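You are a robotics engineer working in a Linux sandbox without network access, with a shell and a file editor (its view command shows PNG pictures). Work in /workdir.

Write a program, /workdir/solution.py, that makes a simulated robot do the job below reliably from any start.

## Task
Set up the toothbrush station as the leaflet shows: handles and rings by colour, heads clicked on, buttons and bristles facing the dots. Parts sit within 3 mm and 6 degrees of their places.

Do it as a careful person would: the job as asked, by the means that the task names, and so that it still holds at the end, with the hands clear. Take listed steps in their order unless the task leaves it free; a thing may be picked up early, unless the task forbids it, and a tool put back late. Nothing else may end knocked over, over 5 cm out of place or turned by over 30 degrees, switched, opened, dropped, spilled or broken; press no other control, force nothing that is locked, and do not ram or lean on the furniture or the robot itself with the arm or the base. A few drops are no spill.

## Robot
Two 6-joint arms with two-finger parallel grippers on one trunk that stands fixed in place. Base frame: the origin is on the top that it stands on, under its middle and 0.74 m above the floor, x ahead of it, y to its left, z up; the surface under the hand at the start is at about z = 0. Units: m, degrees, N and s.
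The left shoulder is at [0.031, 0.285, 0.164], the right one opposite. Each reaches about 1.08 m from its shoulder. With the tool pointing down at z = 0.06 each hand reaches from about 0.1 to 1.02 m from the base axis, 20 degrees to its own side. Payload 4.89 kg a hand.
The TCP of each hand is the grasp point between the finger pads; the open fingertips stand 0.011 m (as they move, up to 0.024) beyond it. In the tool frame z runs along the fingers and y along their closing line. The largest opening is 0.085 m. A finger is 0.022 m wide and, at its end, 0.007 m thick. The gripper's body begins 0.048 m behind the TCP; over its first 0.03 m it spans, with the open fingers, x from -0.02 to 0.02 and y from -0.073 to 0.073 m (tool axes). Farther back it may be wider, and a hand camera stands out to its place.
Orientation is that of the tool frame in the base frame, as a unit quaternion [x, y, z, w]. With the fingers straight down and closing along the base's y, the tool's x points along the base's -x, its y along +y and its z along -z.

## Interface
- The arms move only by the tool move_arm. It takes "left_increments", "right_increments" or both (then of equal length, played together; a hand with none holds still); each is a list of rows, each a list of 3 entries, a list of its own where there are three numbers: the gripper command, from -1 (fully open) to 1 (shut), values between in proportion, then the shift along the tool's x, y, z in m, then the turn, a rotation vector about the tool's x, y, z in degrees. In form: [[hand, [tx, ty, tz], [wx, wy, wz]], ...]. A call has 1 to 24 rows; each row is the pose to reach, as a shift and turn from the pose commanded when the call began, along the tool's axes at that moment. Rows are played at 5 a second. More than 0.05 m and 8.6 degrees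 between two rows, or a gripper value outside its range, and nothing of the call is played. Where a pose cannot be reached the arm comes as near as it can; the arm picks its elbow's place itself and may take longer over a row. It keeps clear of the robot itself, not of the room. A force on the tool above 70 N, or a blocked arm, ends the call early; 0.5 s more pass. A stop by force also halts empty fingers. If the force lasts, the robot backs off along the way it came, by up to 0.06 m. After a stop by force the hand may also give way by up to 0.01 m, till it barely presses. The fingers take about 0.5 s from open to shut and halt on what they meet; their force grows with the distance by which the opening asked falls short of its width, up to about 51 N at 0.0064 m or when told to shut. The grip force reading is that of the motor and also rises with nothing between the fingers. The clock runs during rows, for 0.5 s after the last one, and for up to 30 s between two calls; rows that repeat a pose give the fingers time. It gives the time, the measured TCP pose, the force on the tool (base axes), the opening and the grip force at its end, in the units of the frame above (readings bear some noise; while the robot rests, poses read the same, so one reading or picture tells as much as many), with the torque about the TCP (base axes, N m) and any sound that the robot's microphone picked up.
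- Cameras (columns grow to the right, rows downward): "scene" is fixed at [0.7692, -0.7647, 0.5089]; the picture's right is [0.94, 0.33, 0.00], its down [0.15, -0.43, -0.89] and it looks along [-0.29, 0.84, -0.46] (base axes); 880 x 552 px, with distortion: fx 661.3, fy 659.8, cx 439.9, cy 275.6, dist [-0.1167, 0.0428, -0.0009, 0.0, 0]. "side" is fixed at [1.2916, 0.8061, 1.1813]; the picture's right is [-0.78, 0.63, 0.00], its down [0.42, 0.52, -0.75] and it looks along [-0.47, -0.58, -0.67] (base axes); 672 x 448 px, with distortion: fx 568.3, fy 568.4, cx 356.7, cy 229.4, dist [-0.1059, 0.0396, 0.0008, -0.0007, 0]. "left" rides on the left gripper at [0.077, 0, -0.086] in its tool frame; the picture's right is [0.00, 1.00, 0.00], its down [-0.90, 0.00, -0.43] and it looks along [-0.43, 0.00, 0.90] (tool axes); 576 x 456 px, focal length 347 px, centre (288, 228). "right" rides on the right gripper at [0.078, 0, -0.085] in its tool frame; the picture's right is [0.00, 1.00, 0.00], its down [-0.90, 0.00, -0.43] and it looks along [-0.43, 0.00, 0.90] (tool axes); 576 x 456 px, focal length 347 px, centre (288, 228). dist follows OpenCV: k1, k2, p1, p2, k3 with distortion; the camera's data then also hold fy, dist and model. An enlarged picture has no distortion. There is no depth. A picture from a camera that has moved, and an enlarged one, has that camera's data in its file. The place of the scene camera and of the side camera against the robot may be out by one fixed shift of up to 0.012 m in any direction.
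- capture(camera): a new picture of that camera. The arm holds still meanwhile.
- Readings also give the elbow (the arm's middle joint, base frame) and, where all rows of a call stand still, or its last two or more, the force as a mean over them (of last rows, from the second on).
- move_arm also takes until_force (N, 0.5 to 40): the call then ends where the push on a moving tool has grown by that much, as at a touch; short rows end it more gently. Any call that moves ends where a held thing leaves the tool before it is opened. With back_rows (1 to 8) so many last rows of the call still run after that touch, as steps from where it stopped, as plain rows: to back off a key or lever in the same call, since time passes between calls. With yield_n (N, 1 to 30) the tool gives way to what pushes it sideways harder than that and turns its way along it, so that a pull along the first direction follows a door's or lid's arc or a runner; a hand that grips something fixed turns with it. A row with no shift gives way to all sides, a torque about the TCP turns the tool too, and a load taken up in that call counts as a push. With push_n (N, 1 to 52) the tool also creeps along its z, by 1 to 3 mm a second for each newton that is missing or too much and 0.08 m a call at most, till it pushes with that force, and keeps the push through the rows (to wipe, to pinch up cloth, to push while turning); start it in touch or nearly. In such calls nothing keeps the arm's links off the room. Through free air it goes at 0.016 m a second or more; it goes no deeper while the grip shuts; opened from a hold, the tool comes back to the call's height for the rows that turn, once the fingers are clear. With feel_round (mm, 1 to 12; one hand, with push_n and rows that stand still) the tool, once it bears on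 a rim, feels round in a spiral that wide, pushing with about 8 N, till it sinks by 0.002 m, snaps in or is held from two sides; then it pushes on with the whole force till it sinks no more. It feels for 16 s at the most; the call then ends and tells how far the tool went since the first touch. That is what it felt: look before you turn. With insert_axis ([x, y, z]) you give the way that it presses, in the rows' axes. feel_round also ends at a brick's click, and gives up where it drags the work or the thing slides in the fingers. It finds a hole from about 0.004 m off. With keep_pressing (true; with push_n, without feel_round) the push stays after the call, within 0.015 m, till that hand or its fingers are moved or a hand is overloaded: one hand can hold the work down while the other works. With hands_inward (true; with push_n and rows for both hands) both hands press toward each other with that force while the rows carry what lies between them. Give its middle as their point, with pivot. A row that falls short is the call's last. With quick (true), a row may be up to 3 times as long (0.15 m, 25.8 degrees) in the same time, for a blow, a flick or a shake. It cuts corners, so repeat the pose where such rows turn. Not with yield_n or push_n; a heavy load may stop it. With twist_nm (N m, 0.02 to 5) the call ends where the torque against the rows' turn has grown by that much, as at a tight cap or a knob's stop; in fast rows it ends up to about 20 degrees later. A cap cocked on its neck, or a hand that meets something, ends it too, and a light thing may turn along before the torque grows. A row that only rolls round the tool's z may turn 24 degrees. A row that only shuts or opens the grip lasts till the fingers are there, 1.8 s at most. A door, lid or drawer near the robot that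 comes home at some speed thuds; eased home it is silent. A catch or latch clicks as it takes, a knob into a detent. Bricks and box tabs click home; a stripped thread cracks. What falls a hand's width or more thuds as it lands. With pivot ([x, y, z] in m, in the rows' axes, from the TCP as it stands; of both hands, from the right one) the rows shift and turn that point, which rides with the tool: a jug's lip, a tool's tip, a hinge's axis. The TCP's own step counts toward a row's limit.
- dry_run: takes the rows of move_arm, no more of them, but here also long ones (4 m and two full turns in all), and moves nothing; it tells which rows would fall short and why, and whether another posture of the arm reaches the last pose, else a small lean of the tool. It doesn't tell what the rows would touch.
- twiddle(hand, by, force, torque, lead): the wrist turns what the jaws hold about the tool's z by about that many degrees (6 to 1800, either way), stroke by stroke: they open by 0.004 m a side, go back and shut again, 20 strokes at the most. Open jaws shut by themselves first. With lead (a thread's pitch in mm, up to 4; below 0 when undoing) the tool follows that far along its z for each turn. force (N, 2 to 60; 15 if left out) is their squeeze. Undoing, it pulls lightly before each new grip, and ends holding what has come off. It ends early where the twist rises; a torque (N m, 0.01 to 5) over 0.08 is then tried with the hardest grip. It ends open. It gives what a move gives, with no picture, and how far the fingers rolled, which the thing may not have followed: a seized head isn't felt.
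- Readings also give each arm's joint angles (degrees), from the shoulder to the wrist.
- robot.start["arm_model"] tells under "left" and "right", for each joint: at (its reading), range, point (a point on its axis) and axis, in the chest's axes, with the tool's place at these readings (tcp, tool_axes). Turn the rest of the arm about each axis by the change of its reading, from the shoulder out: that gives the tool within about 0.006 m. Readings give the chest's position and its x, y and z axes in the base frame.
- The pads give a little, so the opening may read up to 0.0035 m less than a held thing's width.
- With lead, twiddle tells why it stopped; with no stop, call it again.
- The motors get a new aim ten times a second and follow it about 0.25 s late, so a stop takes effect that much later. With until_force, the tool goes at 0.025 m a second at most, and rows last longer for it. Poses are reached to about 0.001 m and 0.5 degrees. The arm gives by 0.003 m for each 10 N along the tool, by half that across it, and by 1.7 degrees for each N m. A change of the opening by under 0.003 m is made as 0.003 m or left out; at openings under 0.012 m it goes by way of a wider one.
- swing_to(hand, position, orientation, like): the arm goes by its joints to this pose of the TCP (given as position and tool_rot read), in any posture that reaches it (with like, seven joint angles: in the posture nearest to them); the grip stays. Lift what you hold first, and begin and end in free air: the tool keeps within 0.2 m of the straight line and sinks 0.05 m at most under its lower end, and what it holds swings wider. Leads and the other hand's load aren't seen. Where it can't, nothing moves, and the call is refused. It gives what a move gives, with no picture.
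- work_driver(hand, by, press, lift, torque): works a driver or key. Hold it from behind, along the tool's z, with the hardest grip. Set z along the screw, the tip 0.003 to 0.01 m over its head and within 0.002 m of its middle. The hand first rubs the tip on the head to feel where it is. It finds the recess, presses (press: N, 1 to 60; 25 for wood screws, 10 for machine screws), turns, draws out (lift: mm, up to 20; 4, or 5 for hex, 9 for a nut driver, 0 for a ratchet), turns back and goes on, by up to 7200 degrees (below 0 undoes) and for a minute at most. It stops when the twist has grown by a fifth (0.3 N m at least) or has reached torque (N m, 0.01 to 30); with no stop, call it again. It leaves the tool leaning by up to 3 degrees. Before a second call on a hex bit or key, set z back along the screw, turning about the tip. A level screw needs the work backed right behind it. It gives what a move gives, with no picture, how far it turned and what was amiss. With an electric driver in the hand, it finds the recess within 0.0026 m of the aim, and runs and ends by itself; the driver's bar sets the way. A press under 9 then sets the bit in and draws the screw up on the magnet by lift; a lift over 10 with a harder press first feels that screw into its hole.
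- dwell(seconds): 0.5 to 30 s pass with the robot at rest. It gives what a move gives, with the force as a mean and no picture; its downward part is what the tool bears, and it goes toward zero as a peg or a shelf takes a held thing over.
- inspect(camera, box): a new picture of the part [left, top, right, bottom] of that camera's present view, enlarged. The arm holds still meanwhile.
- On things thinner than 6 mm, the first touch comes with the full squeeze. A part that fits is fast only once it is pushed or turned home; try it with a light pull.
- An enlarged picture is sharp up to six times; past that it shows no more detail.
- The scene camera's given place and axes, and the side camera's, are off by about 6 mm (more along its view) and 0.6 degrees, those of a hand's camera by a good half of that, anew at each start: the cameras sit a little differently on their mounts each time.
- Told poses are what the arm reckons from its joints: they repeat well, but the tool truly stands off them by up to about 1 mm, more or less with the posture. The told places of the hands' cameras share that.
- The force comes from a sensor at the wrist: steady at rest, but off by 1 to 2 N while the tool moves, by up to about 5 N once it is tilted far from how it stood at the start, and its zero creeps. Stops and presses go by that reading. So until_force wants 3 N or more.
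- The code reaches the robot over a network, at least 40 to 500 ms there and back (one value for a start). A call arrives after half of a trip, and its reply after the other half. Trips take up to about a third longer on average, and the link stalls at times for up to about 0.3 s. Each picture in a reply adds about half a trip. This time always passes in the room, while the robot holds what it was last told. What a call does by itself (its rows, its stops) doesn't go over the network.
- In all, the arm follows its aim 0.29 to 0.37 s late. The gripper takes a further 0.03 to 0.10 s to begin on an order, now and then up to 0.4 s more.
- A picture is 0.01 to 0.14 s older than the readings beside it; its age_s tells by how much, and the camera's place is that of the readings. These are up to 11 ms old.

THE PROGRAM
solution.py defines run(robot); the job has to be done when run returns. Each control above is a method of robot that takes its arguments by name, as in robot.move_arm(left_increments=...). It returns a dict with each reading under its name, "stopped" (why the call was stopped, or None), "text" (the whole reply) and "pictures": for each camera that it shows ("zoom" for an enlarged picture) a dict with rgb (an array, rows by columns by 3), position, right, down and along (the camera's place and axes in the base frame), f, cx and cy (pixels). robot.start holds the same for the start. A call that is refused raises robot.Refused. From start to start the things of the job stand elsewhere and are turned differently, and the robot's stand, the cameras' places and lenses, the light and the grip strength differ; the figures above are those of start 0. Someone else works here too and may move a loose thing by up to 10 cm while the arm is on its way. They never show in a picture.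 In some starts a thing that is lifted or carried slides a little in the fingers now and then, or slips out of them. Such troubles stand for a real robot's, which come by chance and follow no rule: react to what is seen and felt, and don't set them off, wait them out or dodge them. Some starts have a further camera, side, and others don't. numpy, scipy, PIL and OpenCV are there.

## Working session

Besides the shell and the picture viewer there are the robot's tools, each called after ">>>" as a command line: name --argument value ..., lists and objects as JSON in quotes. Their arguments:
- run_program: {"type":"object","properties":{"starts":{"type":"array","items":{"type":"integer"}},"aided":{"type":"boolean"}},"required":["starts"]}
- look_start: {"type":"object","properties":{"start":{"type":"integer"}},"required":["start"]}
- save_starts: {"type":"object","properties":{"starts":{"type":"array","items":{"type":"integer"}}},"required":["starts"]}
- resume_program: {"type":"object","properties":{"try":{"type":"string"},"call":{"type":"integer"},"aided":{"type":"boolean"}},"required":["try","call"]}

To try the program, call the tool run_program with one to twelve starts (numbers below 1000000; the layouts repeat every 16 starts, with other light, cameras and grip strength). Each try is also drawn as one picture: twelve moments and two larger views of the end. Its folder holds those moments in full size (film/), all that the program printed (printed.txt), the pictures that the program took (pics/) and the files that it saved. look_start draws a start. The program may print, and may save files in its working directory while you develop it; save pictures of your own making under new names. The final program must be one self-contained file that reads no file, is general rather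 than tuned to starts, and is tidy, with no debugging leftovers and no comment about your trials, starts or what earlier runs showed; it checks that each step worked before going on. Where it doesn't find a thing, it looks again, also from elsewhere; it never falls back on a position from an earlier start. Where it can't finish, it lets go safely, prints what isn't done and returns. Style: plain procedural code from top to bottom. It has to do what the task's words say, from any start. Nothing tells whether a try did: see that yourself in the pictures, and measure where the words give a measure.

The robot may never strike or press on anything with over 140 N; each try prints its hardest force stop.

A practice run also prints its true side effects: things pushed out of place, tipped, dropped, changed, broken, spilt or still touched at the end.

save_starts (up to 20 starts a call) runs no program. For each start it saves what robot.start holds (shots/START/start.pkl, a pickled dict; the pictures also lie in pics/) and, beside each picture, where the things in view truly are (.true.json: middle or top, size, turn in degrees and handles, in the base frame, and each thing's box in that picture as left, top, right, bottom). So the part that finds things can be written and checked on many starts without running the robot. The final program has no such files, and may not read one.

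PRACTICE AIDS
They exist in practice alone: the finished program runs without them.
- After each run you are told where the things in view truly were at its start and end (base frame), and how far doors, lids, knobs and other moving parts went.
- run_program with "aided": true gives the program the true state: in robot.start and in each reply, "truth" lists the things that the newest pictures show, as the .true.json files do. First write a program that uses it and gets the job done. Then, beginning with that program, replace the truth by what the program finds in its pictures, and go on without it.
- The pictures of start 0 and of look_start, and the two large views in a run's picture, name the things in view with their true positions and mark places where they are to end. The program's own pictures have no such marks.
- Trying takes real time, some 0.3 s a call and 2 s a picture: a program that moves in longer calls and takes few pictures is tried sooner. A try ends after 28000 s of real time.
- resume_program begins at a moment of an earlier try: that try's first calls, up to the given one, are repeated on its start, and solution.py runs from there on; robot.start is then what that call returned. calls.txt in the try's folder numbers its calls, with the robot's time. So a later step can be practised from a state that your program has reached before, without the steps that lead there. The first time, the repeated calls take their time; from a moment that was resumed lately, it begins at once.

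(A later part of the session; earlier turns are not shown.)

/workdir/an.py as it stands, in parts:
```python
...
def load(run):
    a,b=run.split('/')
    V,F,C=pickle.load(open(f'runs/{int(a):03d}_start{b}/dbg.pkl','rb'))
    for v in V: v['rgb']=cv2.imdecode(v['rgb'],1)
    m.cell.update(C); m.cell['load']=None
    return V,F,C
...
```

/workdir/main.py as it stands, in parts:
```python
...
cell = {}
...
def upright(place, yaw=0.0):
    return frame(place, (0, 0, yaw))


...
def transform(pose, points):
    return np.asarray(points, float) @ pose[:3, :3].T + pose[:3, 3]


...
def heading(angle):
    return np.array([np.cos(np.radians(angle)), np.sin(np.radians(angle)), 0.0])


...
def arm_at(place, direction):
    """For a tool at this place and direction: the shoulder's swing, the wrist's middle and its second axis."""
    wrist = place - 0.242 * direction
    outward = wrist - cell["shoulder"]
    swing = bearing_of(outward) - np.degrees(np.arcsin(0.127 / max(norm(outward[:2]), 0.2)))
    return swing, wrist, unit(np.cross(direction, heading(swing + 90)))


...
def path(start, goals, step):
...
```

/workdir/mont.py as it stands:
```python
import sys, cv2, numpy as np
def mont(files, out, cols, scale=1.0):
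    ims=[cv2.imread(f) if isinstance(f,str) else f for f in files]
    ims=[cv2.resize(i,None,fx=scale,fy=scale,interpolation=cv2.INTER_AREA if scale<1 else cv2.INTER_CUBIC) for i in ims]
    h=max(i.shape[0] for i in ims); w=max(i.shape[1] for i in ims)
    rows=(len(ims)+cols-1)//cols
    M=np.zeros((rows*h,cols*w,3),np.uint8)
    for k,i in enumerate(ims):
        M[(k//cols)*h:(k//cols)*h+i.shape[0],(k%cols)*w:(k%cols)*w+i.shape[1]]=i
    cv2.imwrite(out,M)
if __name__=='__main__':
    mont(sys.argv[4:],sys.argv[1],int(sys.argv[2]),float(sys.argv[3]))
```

```bash
cd /workdir && python3 - <<'E'
import cv2
from mont import mont
ims=[cv2.imread('runs/013_start10/film/'+f) for f in ('08_438s.png','09_546s.png','11_769s.png')]
print(ims[0].shape)
mont(ims,'m1.png',2,0.9)
E
python3 - <<'E'
import sys; sys.path.insert(0,'/workdir')
from an import *
V,F,C=load('13/10')
for v in V[44:75]:
    for t in v['truth'] or []:
        if t['name']=='toothbrush handle' and t['centre'][1]<-0.28 and t['centre'][0]>0.5: print(v['id'],v['who'],t['centre'],t['tilt'])
E
sed -n 400,430p runs/013_start10/dbg.txt | cut -c1-200; python3 -c "
import pickle
s=pickle.load(open('/workdir/shots/10/start.pkl','rb'))
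import pprint; pprint.pprint(s['arm_model']['right'])"
```

```text
(400, 640, 3)
44 pick [0.557, -0.342, 0.084] 0
45 pick [0.557, -0.342, 0.084] 0
46 survey [0.557, -0.342, 0.084] 0
46 survey [0.51, -0.283, 0.021] 90
47 survey [0.557, -0.342, 0.084] 0
47 survey [0.51, -0.283, 0.021] 90
48 survey [0.557, -0.342, 0.084] 0
48 survey [0.51, -0.283, 0.021] 90
49 survey [0.557, -0.342, 0.084] 0
49 survey [0.51, -0.283, 0.021] 90
50 survey [0.557, -0.342, 0.084] 0
50 survey [0.51, -0.283, 0.021] 90
51 look_closer [0.557, -0.342, 0.084] 0
51 look_closer [0.51, -0.283, 0.021] 90
52 look_closer [0.557, -0.342, 0.084] 0
52 look_closer [0.51, -0.283, 0.021] 90
53 pick [0.557, -0.342, 0.084] 0
53 pick [0.51, -0.283, 0.021] 90
54 pick [0.557, -0.342, 0.084] 0
54 pick [0.509, -0.283, 0.061] 90
55 look_closer [0.574, -0.333, 0.084] 16
56 look_closer [0.574, -0.333, 0.084] 16
57 pick [0.574, -0.333, 0.084] 16
58 pick [0.575, -0.332, 0.084] 17
59 look_closer [0.576, -0.332, 0.084] 17
60 look_closer [0.576, -0.332, 0.084] 17
61 pick [0.576, -0.332, 0.084] 17
62 pick [0.613, -0.317, 0.026] 99
63 look_closer [0.613, -0.317, 0.026] 99
64 look_closer [0.613, -0.317, 0.026] 99
65 pick [0.613, -0.317, 0.026] 99
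66 pick [0.613, -0.316, 0.026] 99
67 fit_on [0.613, -0.316, 0.026] 99
68 fit_on [0.613, -0.316, 0.026] 99
69 front_view [0.613, -0.316, 0.026] 99
70 front_view [0.613, -0.316, 0.026] 99
71 front_view [0.613, -0.316, 0.026] 99
72 front_view [0.613, -0.316, 0.026] 99
73 front_view [0.613, -0.316, 0.026] 99
74 pick [0.613, -0.316, 0.026] 99
  t481 [ 457.5 -135.    35.7] lean 45 roll -46 sw 36 F[-0.4, -2.3, 0.1] w41.8  
  t482 [ 458.4 -134.1   35.9] lean 45 roll -46 sw 36 F[-0.6, -2.3, 0.2] w41.8  
  t484 [ 458.4 -134.1   35.9] lean 45 roll -46 sw 37 F[-0.5, -2.6, 0.8] w25.1  
  t486 [ 458.2 -134.7   75.6] lean 45 roll -46 sw 37 F[-0.4, -2.1, -2.1] w25.1  
  best#180 check_hold v[62] handle pink q=0.96 [460.5 -192.2 61.0] yaw 94.7 tilt 91.9 d=[0.8 0.  0.2] r=[ 0.2 -2.  -0. ] | err [-0.2  0.2 -2.4] dyaw 1.7 tilt 90 [0.96, 0.97, 0.76, 0.68, 0.63, 0.47]
  fit#186 check_hold v[62] handle pink q=0.92 [460.5 -192.4 60.1] yaw -117.7 tilt 89.9 d=[-0.1 -0.   0. ] r=[ 0. -0. -0.] | err [-0.   0.  -0.8] dyaw 149.3 tilt 90
> set_down cpu 20
  t491 [ 467.4 -203.4  108.5] lean 45 roll -158 sw -0 F[0.8, 0.0, -1.8] w25.1  
  t494 [ 467.  -203.5   76.8] lean 45 roll -158 sw -0 F[0.6, -0.1, -1.3] w25.1 {'until_force': 5} 
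  t496 [ 467.2 -203.6   65.6] lean 45 roll -158 sw -0 F[0.7, 0.1, -0.2] w25.1 {'until_force': 4} ['stopped in row 9 (right hand): the force on the tool changed by as much as was asked; the ']
  t498 [ 467.2 -203.6   65.6] lean 45 roll -158 sw -0 F[0.9, -0.4, -0.5] w40.0  
  t500 [ 467.  -203.5  280.2] lean 45 roll -158 sw -0 F[0.5, -0.4, -1.2] w40.0  
> look_closer cpu 20
  t506 [ 458.1 -174.6  280.4] lean 13 roll 27 sw 10 F[1.4, 0.0, -0.5] w85.3  
  t508 [ 454.2 -162.2  280.3] lean 0 roll 104 sw 17 F[0.8, -0.5, -0.9] w85.3  
  t514 [ 453.9 -226.9  279.6] lean 0 roll -77 sw 8 F[0.9, -0.6, -0.4] w85.3  
  t516 [ 454.5 -229.9  279.4] lean 0 roll -85 sw 8 F[0.8, -0.2, -0.6] w85.3  
  explain v64 handle pink n=17016 score=0.88 [454.4 -195.7 8.0] yaw 2.7 tilt 0.0 | err [-0.6  0.3 -0.5] dyaw -131.3 tilt 0
< look_closer 
> pick cpu 20
> choose_grip cpu 20
< choose_grip [0.0 -0.0 107.6] yaw -0.0 tilt 180.0
  t518 [ 454.1 -195.5  199.6] lean 0 roll -80 sw 12 F[0.4, -0.5, -0.6] w42.5  
  best#189 pick v[65] handle pink q=0.94 [454.2 -195.5 8.0] yaw -87.3 tilt 0.0 d=[-0.2 -0.2 -0. ] r=[ 0.  0. -0.] | err [-0.8  0.5 -0.5] dyaw 138.7 tilt 0 [0.94]
  t520 [ 454.1 -195.4  199.6] lean 0 roll -80 sw 12 F[0.2, -0.4, -0.3] w42.5  
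  t524 [ 454.4 -195.2  115.3] lean 0 roll -80 sw 12 F[0.5, -0.6, -0.6] w42.5 {'until_force': 6} 
  t526 [ 454.5 -195.4  115.5] lean 0 roll -80 sw 12 F[1.2, -1.2, 0.5] w24.8  
  t528 [ 454.3 -195.6  155. ] lean 0 roll -80 sw 12 F[0.4, -0.7, -1.5] w24.8  
  best#190 check_hold v[66] handle pink q=0.90 [453.4 -195.8 48.0] yaw -87.3 tilt 0.6 d=[ 0.7 -0.8  0.5] r=[-0.5 -0.3  0. ] | err [-0.9  0.3  0.5] dyaw 138.7 tilt 1 [0.9, 0.61, 0.43, 0.46, 0.46, 0.35]
  fit#196 check_hold v[66] handle pink q=0.56 [454.1 -194.9 47.5] yaw -87.3 tilt 0.2 d=[-0.2 -0.  -0. ] r=[ 0. -0.  0.] | err [-0.8  0.8  0. ] dyaw 138.7 tilt 1
> fit_on 1 cpu 21
{'at': [3.71, -5.72, 0.0, 101.28, 95.58, 90.0, 3.7],
 'axis': [[0.0, 0.0, 1.0],
          [-0.0647, 0.9979, 0.0],
          [0.0, 0.0, 0.0],
          [-0.0647, 0.9979, 0.0],
          [0.0647, -0.9979, 0.0],
          [-0.9979, -0.0647, -0.0002],
          [0.0002, 0.0, -1.0]],
 'point': [[0.06, -0.42, 0.0],
           [0.0511, -0.2823, 0.0],
           [0.0511, -0.2823, 0.0],
           [0.0173, -0.4158, 0.4229],
           [0.4066, -0.3905, 0.3849],
           [0.3984, -0.2638, 0.3849],
           [0.4982, -0.2573, 0.2849]],
 'range': [[-170.0, 170.0],
           [-95.0, 112.0],
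           [0.0, 0.0],
           [2.0, 164.0],
           [-66.0, 273.0],
           [-170.0, 170.0],
           [-175.0, 175.0]],
 'slides': [False, False, False, False, False, False, False],
 'tcp': [0.4982, -0.2573, 0.1429],
 'tool_axes': [[-1.0, -0.0002, -0.0002],
               [-0.0002, 1.0, 0.0],
               [0.0002, 0.0, -1.0]]}
```

View /workdir/m1.png

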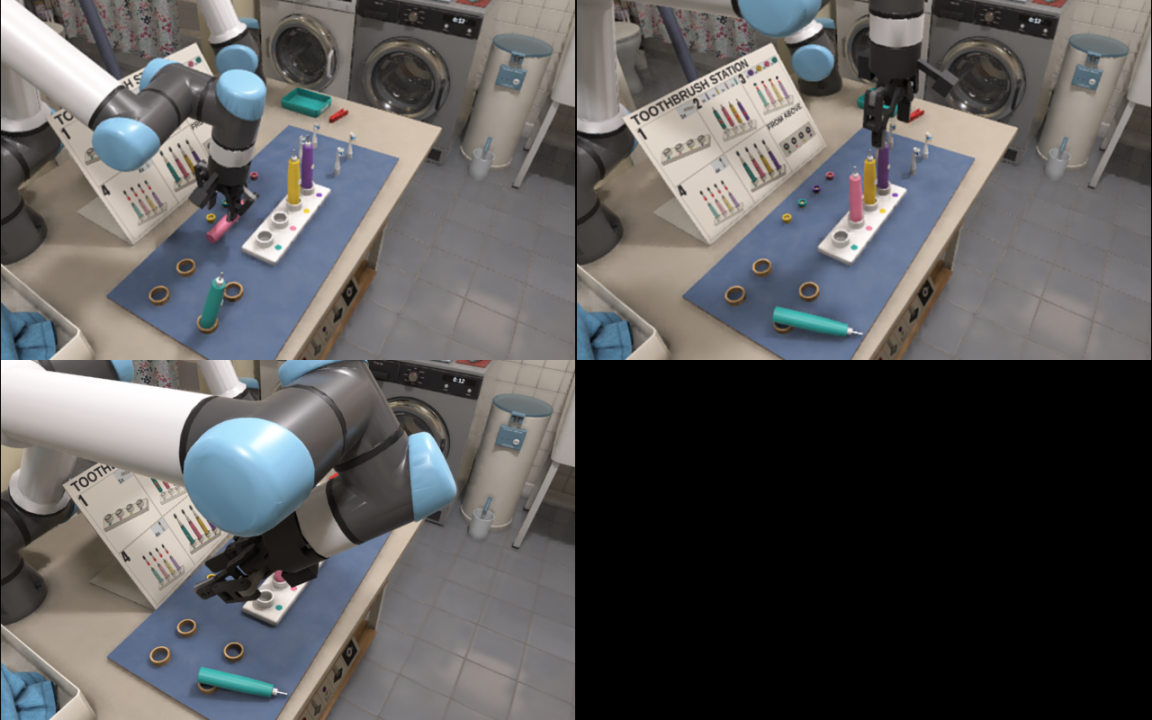

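```bash
cd /workdir && python3 - <<'E'
import json,glob,pickle,numpy as np
for s in sorted(int(d.split('/')[-1]) for d in glob.glob('shots/*')):
    seen={}
    for f in glob.glob(f'shots/{s}/pics/*.true.json')+glob.glob(f'shots/{s}/*.true.json'):
        d=json.load(open(f))
        for t in (d if isinstance(d,list) else d.get('things',d.get('truth',[]))):
            seen[t['name']]=t
    st=pickle.load(open(f'shots/{s}/start.pkl','rb'))
    L=seen.get('leaflet'); B=seen.get('blue work board'); T=seen.get('washing tub')
    print(s,'chest',np.round(st['chest position'],3),'sw0',st['right_joint angles'][0],'| leaflet',L and (L['centre'],L['size'],L['yaw']),'| board',B and B['centre'],'| tub',T and (T['centre'],T['size']))
print(L); print(seen.keys())
E
```

```text
0 chest [-0.     0.     0.164] sw0 -5.3 | leaflet ([0.207, -0.097, 0.133], [0.42, 0.193, 0.265], 88.0) | board [0.51, -0.077, 0.01] | tub None
1 chest [0.    0.    0.164] sw0 -4.4 | leaflet ([0.208, -0.156, 0.133], [0.42, 0.193, 0.265], 92.0) | board [0.506, -0.113, 0.01] | tub None
2 chest [ 0.    -0.     0.164] sw0 -5.5 | leaflet None | board [0.495, -0.128, 0.01] | tub None
3 chest [0.    0.    0.164] sw0 -8.1 | leaflet None | board [0.507, -0.121, 0.01] | tub ([0.3, -0.595, 0.042], [0.286, 0.216, 0.084])
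4 chest [0.    0.    0.164] sw0 0.8 | leaflet None | board [0.499, -0.049, 0.01] | tub None
5 chest [ 0.    -0.     0.164] sw0 -4.7 | leaflet ([0.202, -0.104, 0.133], [0.42, 0.193, 0.265], 90.0) | board [0.512, -0.086, 0.01] | tub None
6 chest [ 0.    -0.     0.164] sw0 1.2 | leaflet None | board [0.505, -0.077, 0.01] | tub None
7 chest [-0.    -0.     0.164] sw0 -12.3 | leaflet None | board [0.515, -0.063, 0.01] | tub None
8 chest [-0.     0.     0.164] sw0 -6.7 | leaflet ([0.219, -0.149, 0.133], [0.42, 0.193, 0.265], 91.0) | board [0.514, -0.114, 0.01] | tub None
9 chest [0.    0.    0.164] sw0 -10.8 | leaflet None | board [0.492, -0.121, 0.01] | tub ([0.3, -0.595, 0.042], [0.286, 0.216, 0.084])
10 chest [0.    0.    0.164] sw0 3.7 | leaflet ([0.204, -0.075, 0.133], [0.42, 0.193, 0.265], 91.0) | board [0.509, -0.053, 0.01] | tub None
11 chest [ 0.    -0.     0.164] sw0 -13.6 | leaflet None | board [0.503, -0.111, 0.01] | tub None
12 chest [-0.    -0.     0.164] sw0 -10.5 | leaflet None | board [0.498, -0.102, 0.01] | tub ([0.3, -0.595, 0.042], [0.286, 0.216, 0.084])
13 chest [0.    0.    0.164] sw0 -7.1 | leaflet None | board [0.516, -0.087, 0.01] | tub None
14 chest [-0.    -0.     0.164] sw0 -5.1 | leaflet ([0.231, -0.119, 0.133], [0.42, 0.193, 0.265], 89.0) | board [0.514, -0.084, 0.01] | tub None
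15 chest [ 0.    -0.     0.164] sw0 -6.6 | leaflet None | board [0.512, -0.106, 0.01] | tub None
None
dict_keys(['charging stand', 'toothbrush handle', 'marker ring', 'brush head', 'blue work board', 'peg'])
```

View /workdir/start0/pics/000_side.png

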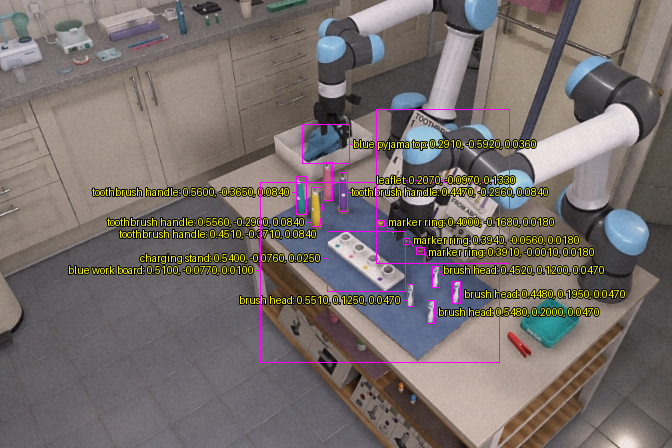

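View /workdir/start0/pics/000_scene.png

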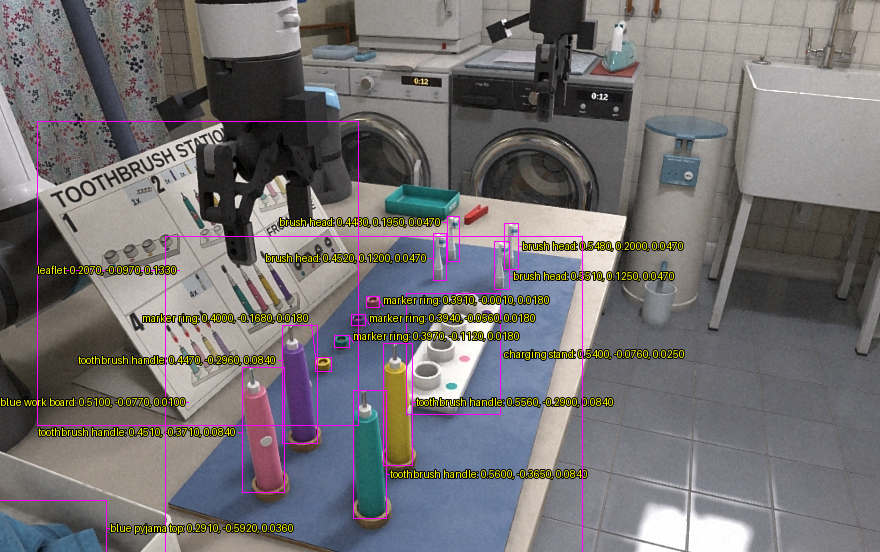

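```bash
cd /workdir && python3 - <<'E'
import json,numpy as np,cv2
d=json.load(open('start0/pics/000_scene.json')); print(d)
K=np.array([[d.get('f',d.get('fx')),0,d['cx']],[0,d['fy'],d['cy']],[0,0,1]])
def bp(px,z):
    u=cv2.undistortPoints(np.array([[px]],float),K,np.array(d['dist'],float))[0,0]
    r=u[0]*np.array(d['right'])+u[1]*np.array(d['down'])+np.array(d['along']); p=np.array(d['position'])
    return p+r*(z-p[2])/r[2]
print('top',bp((38,195),0.265),'bottom',bp((185,418),0.0),'foot',bp((73,382),0),'far bottom',bp((357,262),0))
E
grep -h "leant\|touched\|brushed" runs/0{08,09,10,11,13}_start*/dbg.txt | cut -c1-200 | awk '!s[$0]++' | head -30; sed -n 1,12p runs/013_start10/calls.txt | cut -c1-300
```

```text
{'position': [0.7692, -0.7647, 0.5089], 'right': [0.9434, 0.3315, 0.0], 'down': [0.1527, -0.4345, -0.8876], 'along': [-0.2943, 0.8374, -0.4606], 'f': 661.3, 'cx': 439.9, 'cy': 275.6, 'fy': 659.8, 'dist': [-0.1167, 0.0428, -0.0009, 0.0, 0], 'model': 'radial', 'age_s': 0.072}
top [ 0.13008192 -0.28620275  0.265     ] bottom [ 0.27904065 -0.29148786  0.        ] foot [ 0.09115845 -0.28579501  0.        ] far bottom [0.29061947 0.16124097 0.        ]
  t2 r [ 439.5 -480.4  340.1] F[-0.3, 0.1, -0.9] w85.3  ['the right upper arm leant on something, up to 21 N']
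  t4 l [469.8 -80.2 339.5] F[0.5, 0.5, 0.0] w85.3  ['the right upper arm leant on something, up to 7 N']
  t8 l [ 540.2 -123.4  280.6] F[-0.3, 0.1, 0.3] w85.3  ['the right upper arm leant on something, up to 6 N']
  t10 l [505.  -84.3 249.3] F[0.0, 0.1, 0.4] w85.3  ['the right upper arm leant on something, up to 6 N']
  t26 l [438.7 399.7 339.9] F[0.3, -0.5, -0.1] w85.3  ['the right upper arm leant on something, up to 4 N']
  t367 r [ 439.2 -480.5  339. ] F[-0.5, -0.4, 0.5] w34.1  ['the right upper arm leant on something, up to 12 N']
  t370 l [459.4  79.5 329.8] F[-0.3, 0.5, -0.3] w85.3  ['the right upper arm leant on something, up to 4 N']
  t372 l [460.  199.8 330. ] F[0.2, -0.3, 0.6] w85.3  ['the right upper arm leant on something, up to 5 N']
  t375 l [460.1  83.4 124.9] F[0.1, 0.2, 0.7] w30.4  ['the right upper arm leant on something, up to 6 N']
  t413 l [458.  158.6 126.2] F[0.3, -0.1, 1.1] w29.6  ['the right upper arm leant on something, up to 5 N']
  t57 r [ 460.4 -380.2  330. ] F[-0.9, 0.3, -0.7] w85.3  ['the right upper arm leant on something, up to 12 N']
  t664 [ 600.7 -320.1  105.1] lean 54 roll -12 sw 3 F[-0.5, -2.1, -0.6] w42.5  ['the right upper arm leant on something, up to 77 N', 'hardest press of base, trunk or arm so far: 77 N', 'stops so far:
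  t666 [ 600.9 -320.   279.5] lean 54 roll -12 sw 3 F[-0.2, -1.0, -0.9] w42.5  ['the right upper arm leant on something, up to 57 N']
  t695 [ 600.5 -320.9   84.6] lean 54 roll -12 sw 3 F[0.2, -1.9, -1.3] w42.5  ['the right upper arm leant on something, up to 58 N']
  t696 [ 598.1 -321.7   84.7] lean 54 roll -12 sw 3 F[0.6, -1.7, -1.3] w42.5  ['the right upper arm leant on something, up to 58 N']
  t698 [ 598.8 -321.8   69.1] lean 54 roll -12 sw 3 F[0.1, -2.2, -1.2] w42.5 {'until_force': 6} ['the right upper arm leant on something, up to 73 N', 'stops so far: 2', 'stopped in row 6 (right hand)
  t700 [ 598.7 -322.1  279.5] lean 54 roll -12 sw 3 F[0.5, -2.0, -1.2] w42.5  ['the right upper arm leant on something, up to 66 N']
  t729 [ 601.3 -320.3   84.4] lean 54 roll -12 sw 3 F[-0.2, -2.2, -1.0] w41.8  ['the right upper arm leant on something, up to 60 N']
  t730 [ 599.3 -321.5   84.5] lean 54 roll -12 sw 3 F[-0.1, -1.7, -1.1] w41.8  ['the right upper arm leant on something, up to 59 N']
  t732 [ 599.  -321.3   65.6] lean 54 roll -12 sw 3 F[0.3, -1.8, -1.4] w41.8 {'until_force': 6} ['the right upper arm leant on something, up to 73 N', 'stops so far: 3', 'stopped in row 7 (right hand)
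  t735 [ 599.  -322.   279.4] lean 54 roll -12 sw 3 F[0.2, -2.1, -1.6] w41.8  ['the right upper arm leant on something, up to 68 N']
  t764 [ 601.  -320.5   84.5] lean 54 roll -12 sw 3 F[-0.1, -1.8, -0.6] w41.8  ['the right upper arm leant on something, up to 57 N']
  t765 [ 599.4 -321.6   84.3] lean 54 roll -12 sw 3 F[0.2, -2.0, -0.7] w41.8  ['the right upper arm leant on something, up to 56 N']
  t767 [ 599.6 -321.2   67. ] lean 54 roll -12 sw 3 F[0.2, -2.2, 0.0] w41.8 {'until_force': 6} ['the right upper arm leant on something, up to 74 N', 'stops so far: 4', 'stopped in row 7 (right hand):
  t769 [ 599.8 -321.6  279.1] lean 54 roll -12 sw 3 F[-0.1, -1.8, -0.9] w41.8  ['the right upper arm leant on something, up to 66 N']
  t228 [ 487.1 -210.3   75.7] lean 45 roll 16 sw 2 F[-0.7, 2.6, 0.5] w42.5  ['the right upper arm leant on something, up to 9 N']
  t232 [ 487.6 -210.2   35.8] lean 45 roll 16 sw 2 F[-0.9, 2.9, 0.5] w42.5 {'until_force': 6} ['the right upper arm leant on something, up to 4 N']
  t269 [ 494.4 -239.6   78.2] lean 45 roll 1 sw 6 F[1.3, 1.1, -0.3] w42.4  ['the right upper arm leant on something, up to 6 N']
  t273 [ 494.1 -239.9   37.8] lean 45 roll 1 sw 6 F[0.7, 1.4, -0.1] w42.4 {'until_force': 6} ['the right upper arm leant on something, up to 6 N']
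1 5.6 s move_arm
2 8.0 s move_arm
3 8.2 s capture
4 12.1 s move_arm
5 12.3 s inspect
6 14.9 s move_arm
7 15.0 s inspect
8 18.3 s move_arm
9 18.5 s inspect
10 21.0 s move_arm
11 21.1 s inspect
12 23.9 s move_armgrep: runs/008_start*/dbg.txt: No such file or directory
grep: runs/010_start*/dbg.txt: No such file or directory
```

```bash
cd /workdir && grep -l "leant" runs/*/dbg.txt; cat > /tmp/t3.py <<'E'
import sys,time; sys.path.insert(0,'/workdir')
from an import *
LEAF={0:(0.207,-0.097,88),1:(0.208,-0.156,92),4:(0.203,-0.13,88),10:(0.204,-0.075,91)}
def clear(T,L):
    sw,wr,ah=m.arm_at(T[:3,3],T[:3,2])
    first=wr-0.1*ah-0.127*m.heading(sw+90); o=first-m.cell['shoulder']; reach=np.linalg.norm(o)
    rise=np.arcsin(o[2]/reach)+np.arccos((0.425**2+reach**2-0.392**2)/(0.85*reach))
    a=m.cell['shoulder']+0.138*m.heading(sw+90); d=np.cos(rise)*m.heading(sw)+np.array([0,0,np.sin(rise)])
    arm=a+np.linspace(0,0.425,80)[:,None]*d
    edge=m.transform(m.upright((L[0],L[1],0),L[2]-90),np.c_[np.full(200,-0.055),np.linspace(-.21,.21,200),np.full(200,.265)])
    D=np.linalg.norm(arm[:,None]-edge,axis=2); i,j=np.unravel_index(D.argmin(),D.shape)
    return D.min(),sw,np.degrees(rise),i/79*0.425,j
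for run,s in (('13/10',10),('13/4',4),('13/20',4),('13/1',1)):
    V,F,C=load(run); print(run)
    rows=sorted([(clear(v['tool'],LEAF[s]),v['id'],v['who'],np.round(v['tool'][:3,3]*1e3)) for v in V],key=lambda r:r[0][0])
    for r in rows[:12]: print('  d=%.3f sw %.0f rise %.0f along %.2f j %d'%r[0],*r[1:])
E
python3 /tmp/t3.py
```

```text
runs/009_start1/dbg.txt
runs/011_start4/dbg.txt
runs/012_start3/dbg.txt
runs/013_start10/dbg.txt
runs/013_start4/dbg.txt
runs/013_start6/dbg.txt
13/10
  d=0.003 sw 4 rise 44 along 0.15 j 5 89 pick [ 600. -321.   85.]
  d=0.003 sw 4 rise 44 along 0.15 j 5 105 pick [ 601. -320.   84.]
  d=0.003 sw 4 rise 44 along 0.15 j 5 97 pick [ 601. -320.   85.]
  d=0.039 sw -4 rise 68 along 0.12 j 1 104 look_closer [ 716. -379.  267.]
  d=0.043 sw -5 rise 70 along 0.12 j 0 88 look_closer [ 700. -386.  268.]
  d=0.043 sw -4 rise 70 along 0.12 j 0 96 look_closer [ 701. -385.  268.]
  d=0.043 sw -5 rise 70 along 0.12 j 0 81 look_closer [ 699. -385.  268.]
  d=0.073 sw -6 rise 87 along 0.10 j 2 74 pick [ 556. -341.  199.]
  d=0.084 sw 1 rise 84 along 0.11 j 3 51 look_closer [ 590. -279.  280.]
  d=0.085 sw -5 rise 92 along 0.10 j 3 45 pick [ 451. -346.  157.]
  d=0.085 sw 6 rise 79 along 0.12 j 3 103 look_closer [ 615. -232.  279.]
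  d=0.085 sw 3 rise 82 along 0.11 j 3 21 pick [ 553. -266.  156.]
13/4
  d=0.031 sw 2 rise 62 along 0.13 j 27 34 pick [ 488. -210.   76.]
  d=0.031 sw 2 rise 62 along 0.13 j 27 35 pick [ 487. -209.   76.]
  d=0.063 sw -6 rise 87 along 0.10 j 25 46 pick [ 537. -338.  155.]
  d=0.068 sw -5 rise 89 along 0.10 j 25 45 pick [ 538. -339.  200.]
  d=0.080 sw 3 rise 84 along 0.11 j 25 21 pick [ 537. -264.  156.]
  d=0.080 sw -4 rise 95 along 0.10 j 25 26 pick [ 432. -339.  158.]
  d=0.085 sw -4 rise 98 along 0.09 j 25 25 pick [ 432. -340.  202.]
  d=0.085 sw 3 rise 87 along 0.11 j 25 20 pick [ 538. -264.  200.]
  d=0.090 sw -1 rise 95 along 0.09 j 25 33 look_closer [ 509. -297.  279.]
  d=0.092 sw 16 rise 75 along 0.13 j 27 49 front_view [ 597. -135.  281.]
  d=0.092 sw 16 rise 76 along 0.13 j 27 50 front_view [ 597. -136.  281.]
  d=0.093 sw 16 rise 76 along 0.13 j 27 69 front_view [ 596. -136.  281.]
13/20
  d=0.063 sw -6 rise 87 along 0.11 j 25 33 pick [ 537. -339.  156.]
  d=0.068 sw -6 rise 89 along 0.10 j 25 32 pick [ 538. -340.  200.]
  d=0.081 sw -4 rise 95 along 0.10 j 25 26 pick [ 432. -338.  157.]
  d=0.081 sw 4 rise 84 along 0.11 j 25 21 pick [ 536. -265.  156.]
  d=0.085 sw -4 rise 98 along 0.09 j 25 25 pick [ 432. -339.  200.]
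  d=0.085 sw 3 rise 87 along 0.11 j 25 20 pick [ 537. -264.  199.]
  d=0.088 sw 3 rise 89 along 0.10 j 25 42 pick [ 504. -267.  156.]
  d=0.089 sw -1 rise 95 along 0.09 j 25 40 look_closer [ 508. -300.  280.]
  d=0.092 sw 48 rise 42 along 0.23 j 62 91 pick [541. 228. 126.]
  d=0.093 sw 40 rise 51 along 0.19 j 47 84 pick [547. 151. 126.]
  d=0.093 sw 16 rise 76 along 0.13 j 27 65 front_view [ 596. -135.  280.]
  d=0.093 sw 16 rise 76 along 0.13 j 27 66 front_view [ 595. -136.  281.]
13/1
  d=0.055 sw -6 rise 75 along 0.12 j 40 34 pick [ 547. -399.  158.]
  d=0.058 sw -6 rise 77 along 0.12 j 40 33 pick [ 548. -400.  201.]
  d=0.080 sw -4 rise 86 along 0.11 j 42 21 pick [ 540. -328.  155.]
  d=0.085 sw -4 rise 89 along 0.10 j 42 20 pick [ 541. -329.  199.]
  d=0.086 sw -2 rise 87 along 0.11 j 42 36 fit_on [ 531. -214.  179.]
  d=0.088 sw -4 rise 91 along 0.10 j 42 26 pick [ 436. -396.  158.]
  d=0.092 sw -5 rise 93 along 0.10 j 42 25 pick [ 436. -397.  202.]
  d=0.093 sw 7 rise 79 along 0.12 j 43 39 front_view [ 609. -224.  281.]
  d=0.093 sw 7 rise 79 along 0.12 j 43 38 front_view [ 609. -224.  281.]
  d=0.093 sw 7 rise 79 along 0.12 j 43 58 front_view [ 609. -224.  281.]
  d=0.093 sw 7 rise 79 along 0.12 j 43 59 front_view [ 609. -224.  281.]
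  d=0.093 sw 7 rise 79 along 0.12 j 43 37 front_view [ 609. -224.  281.]
```

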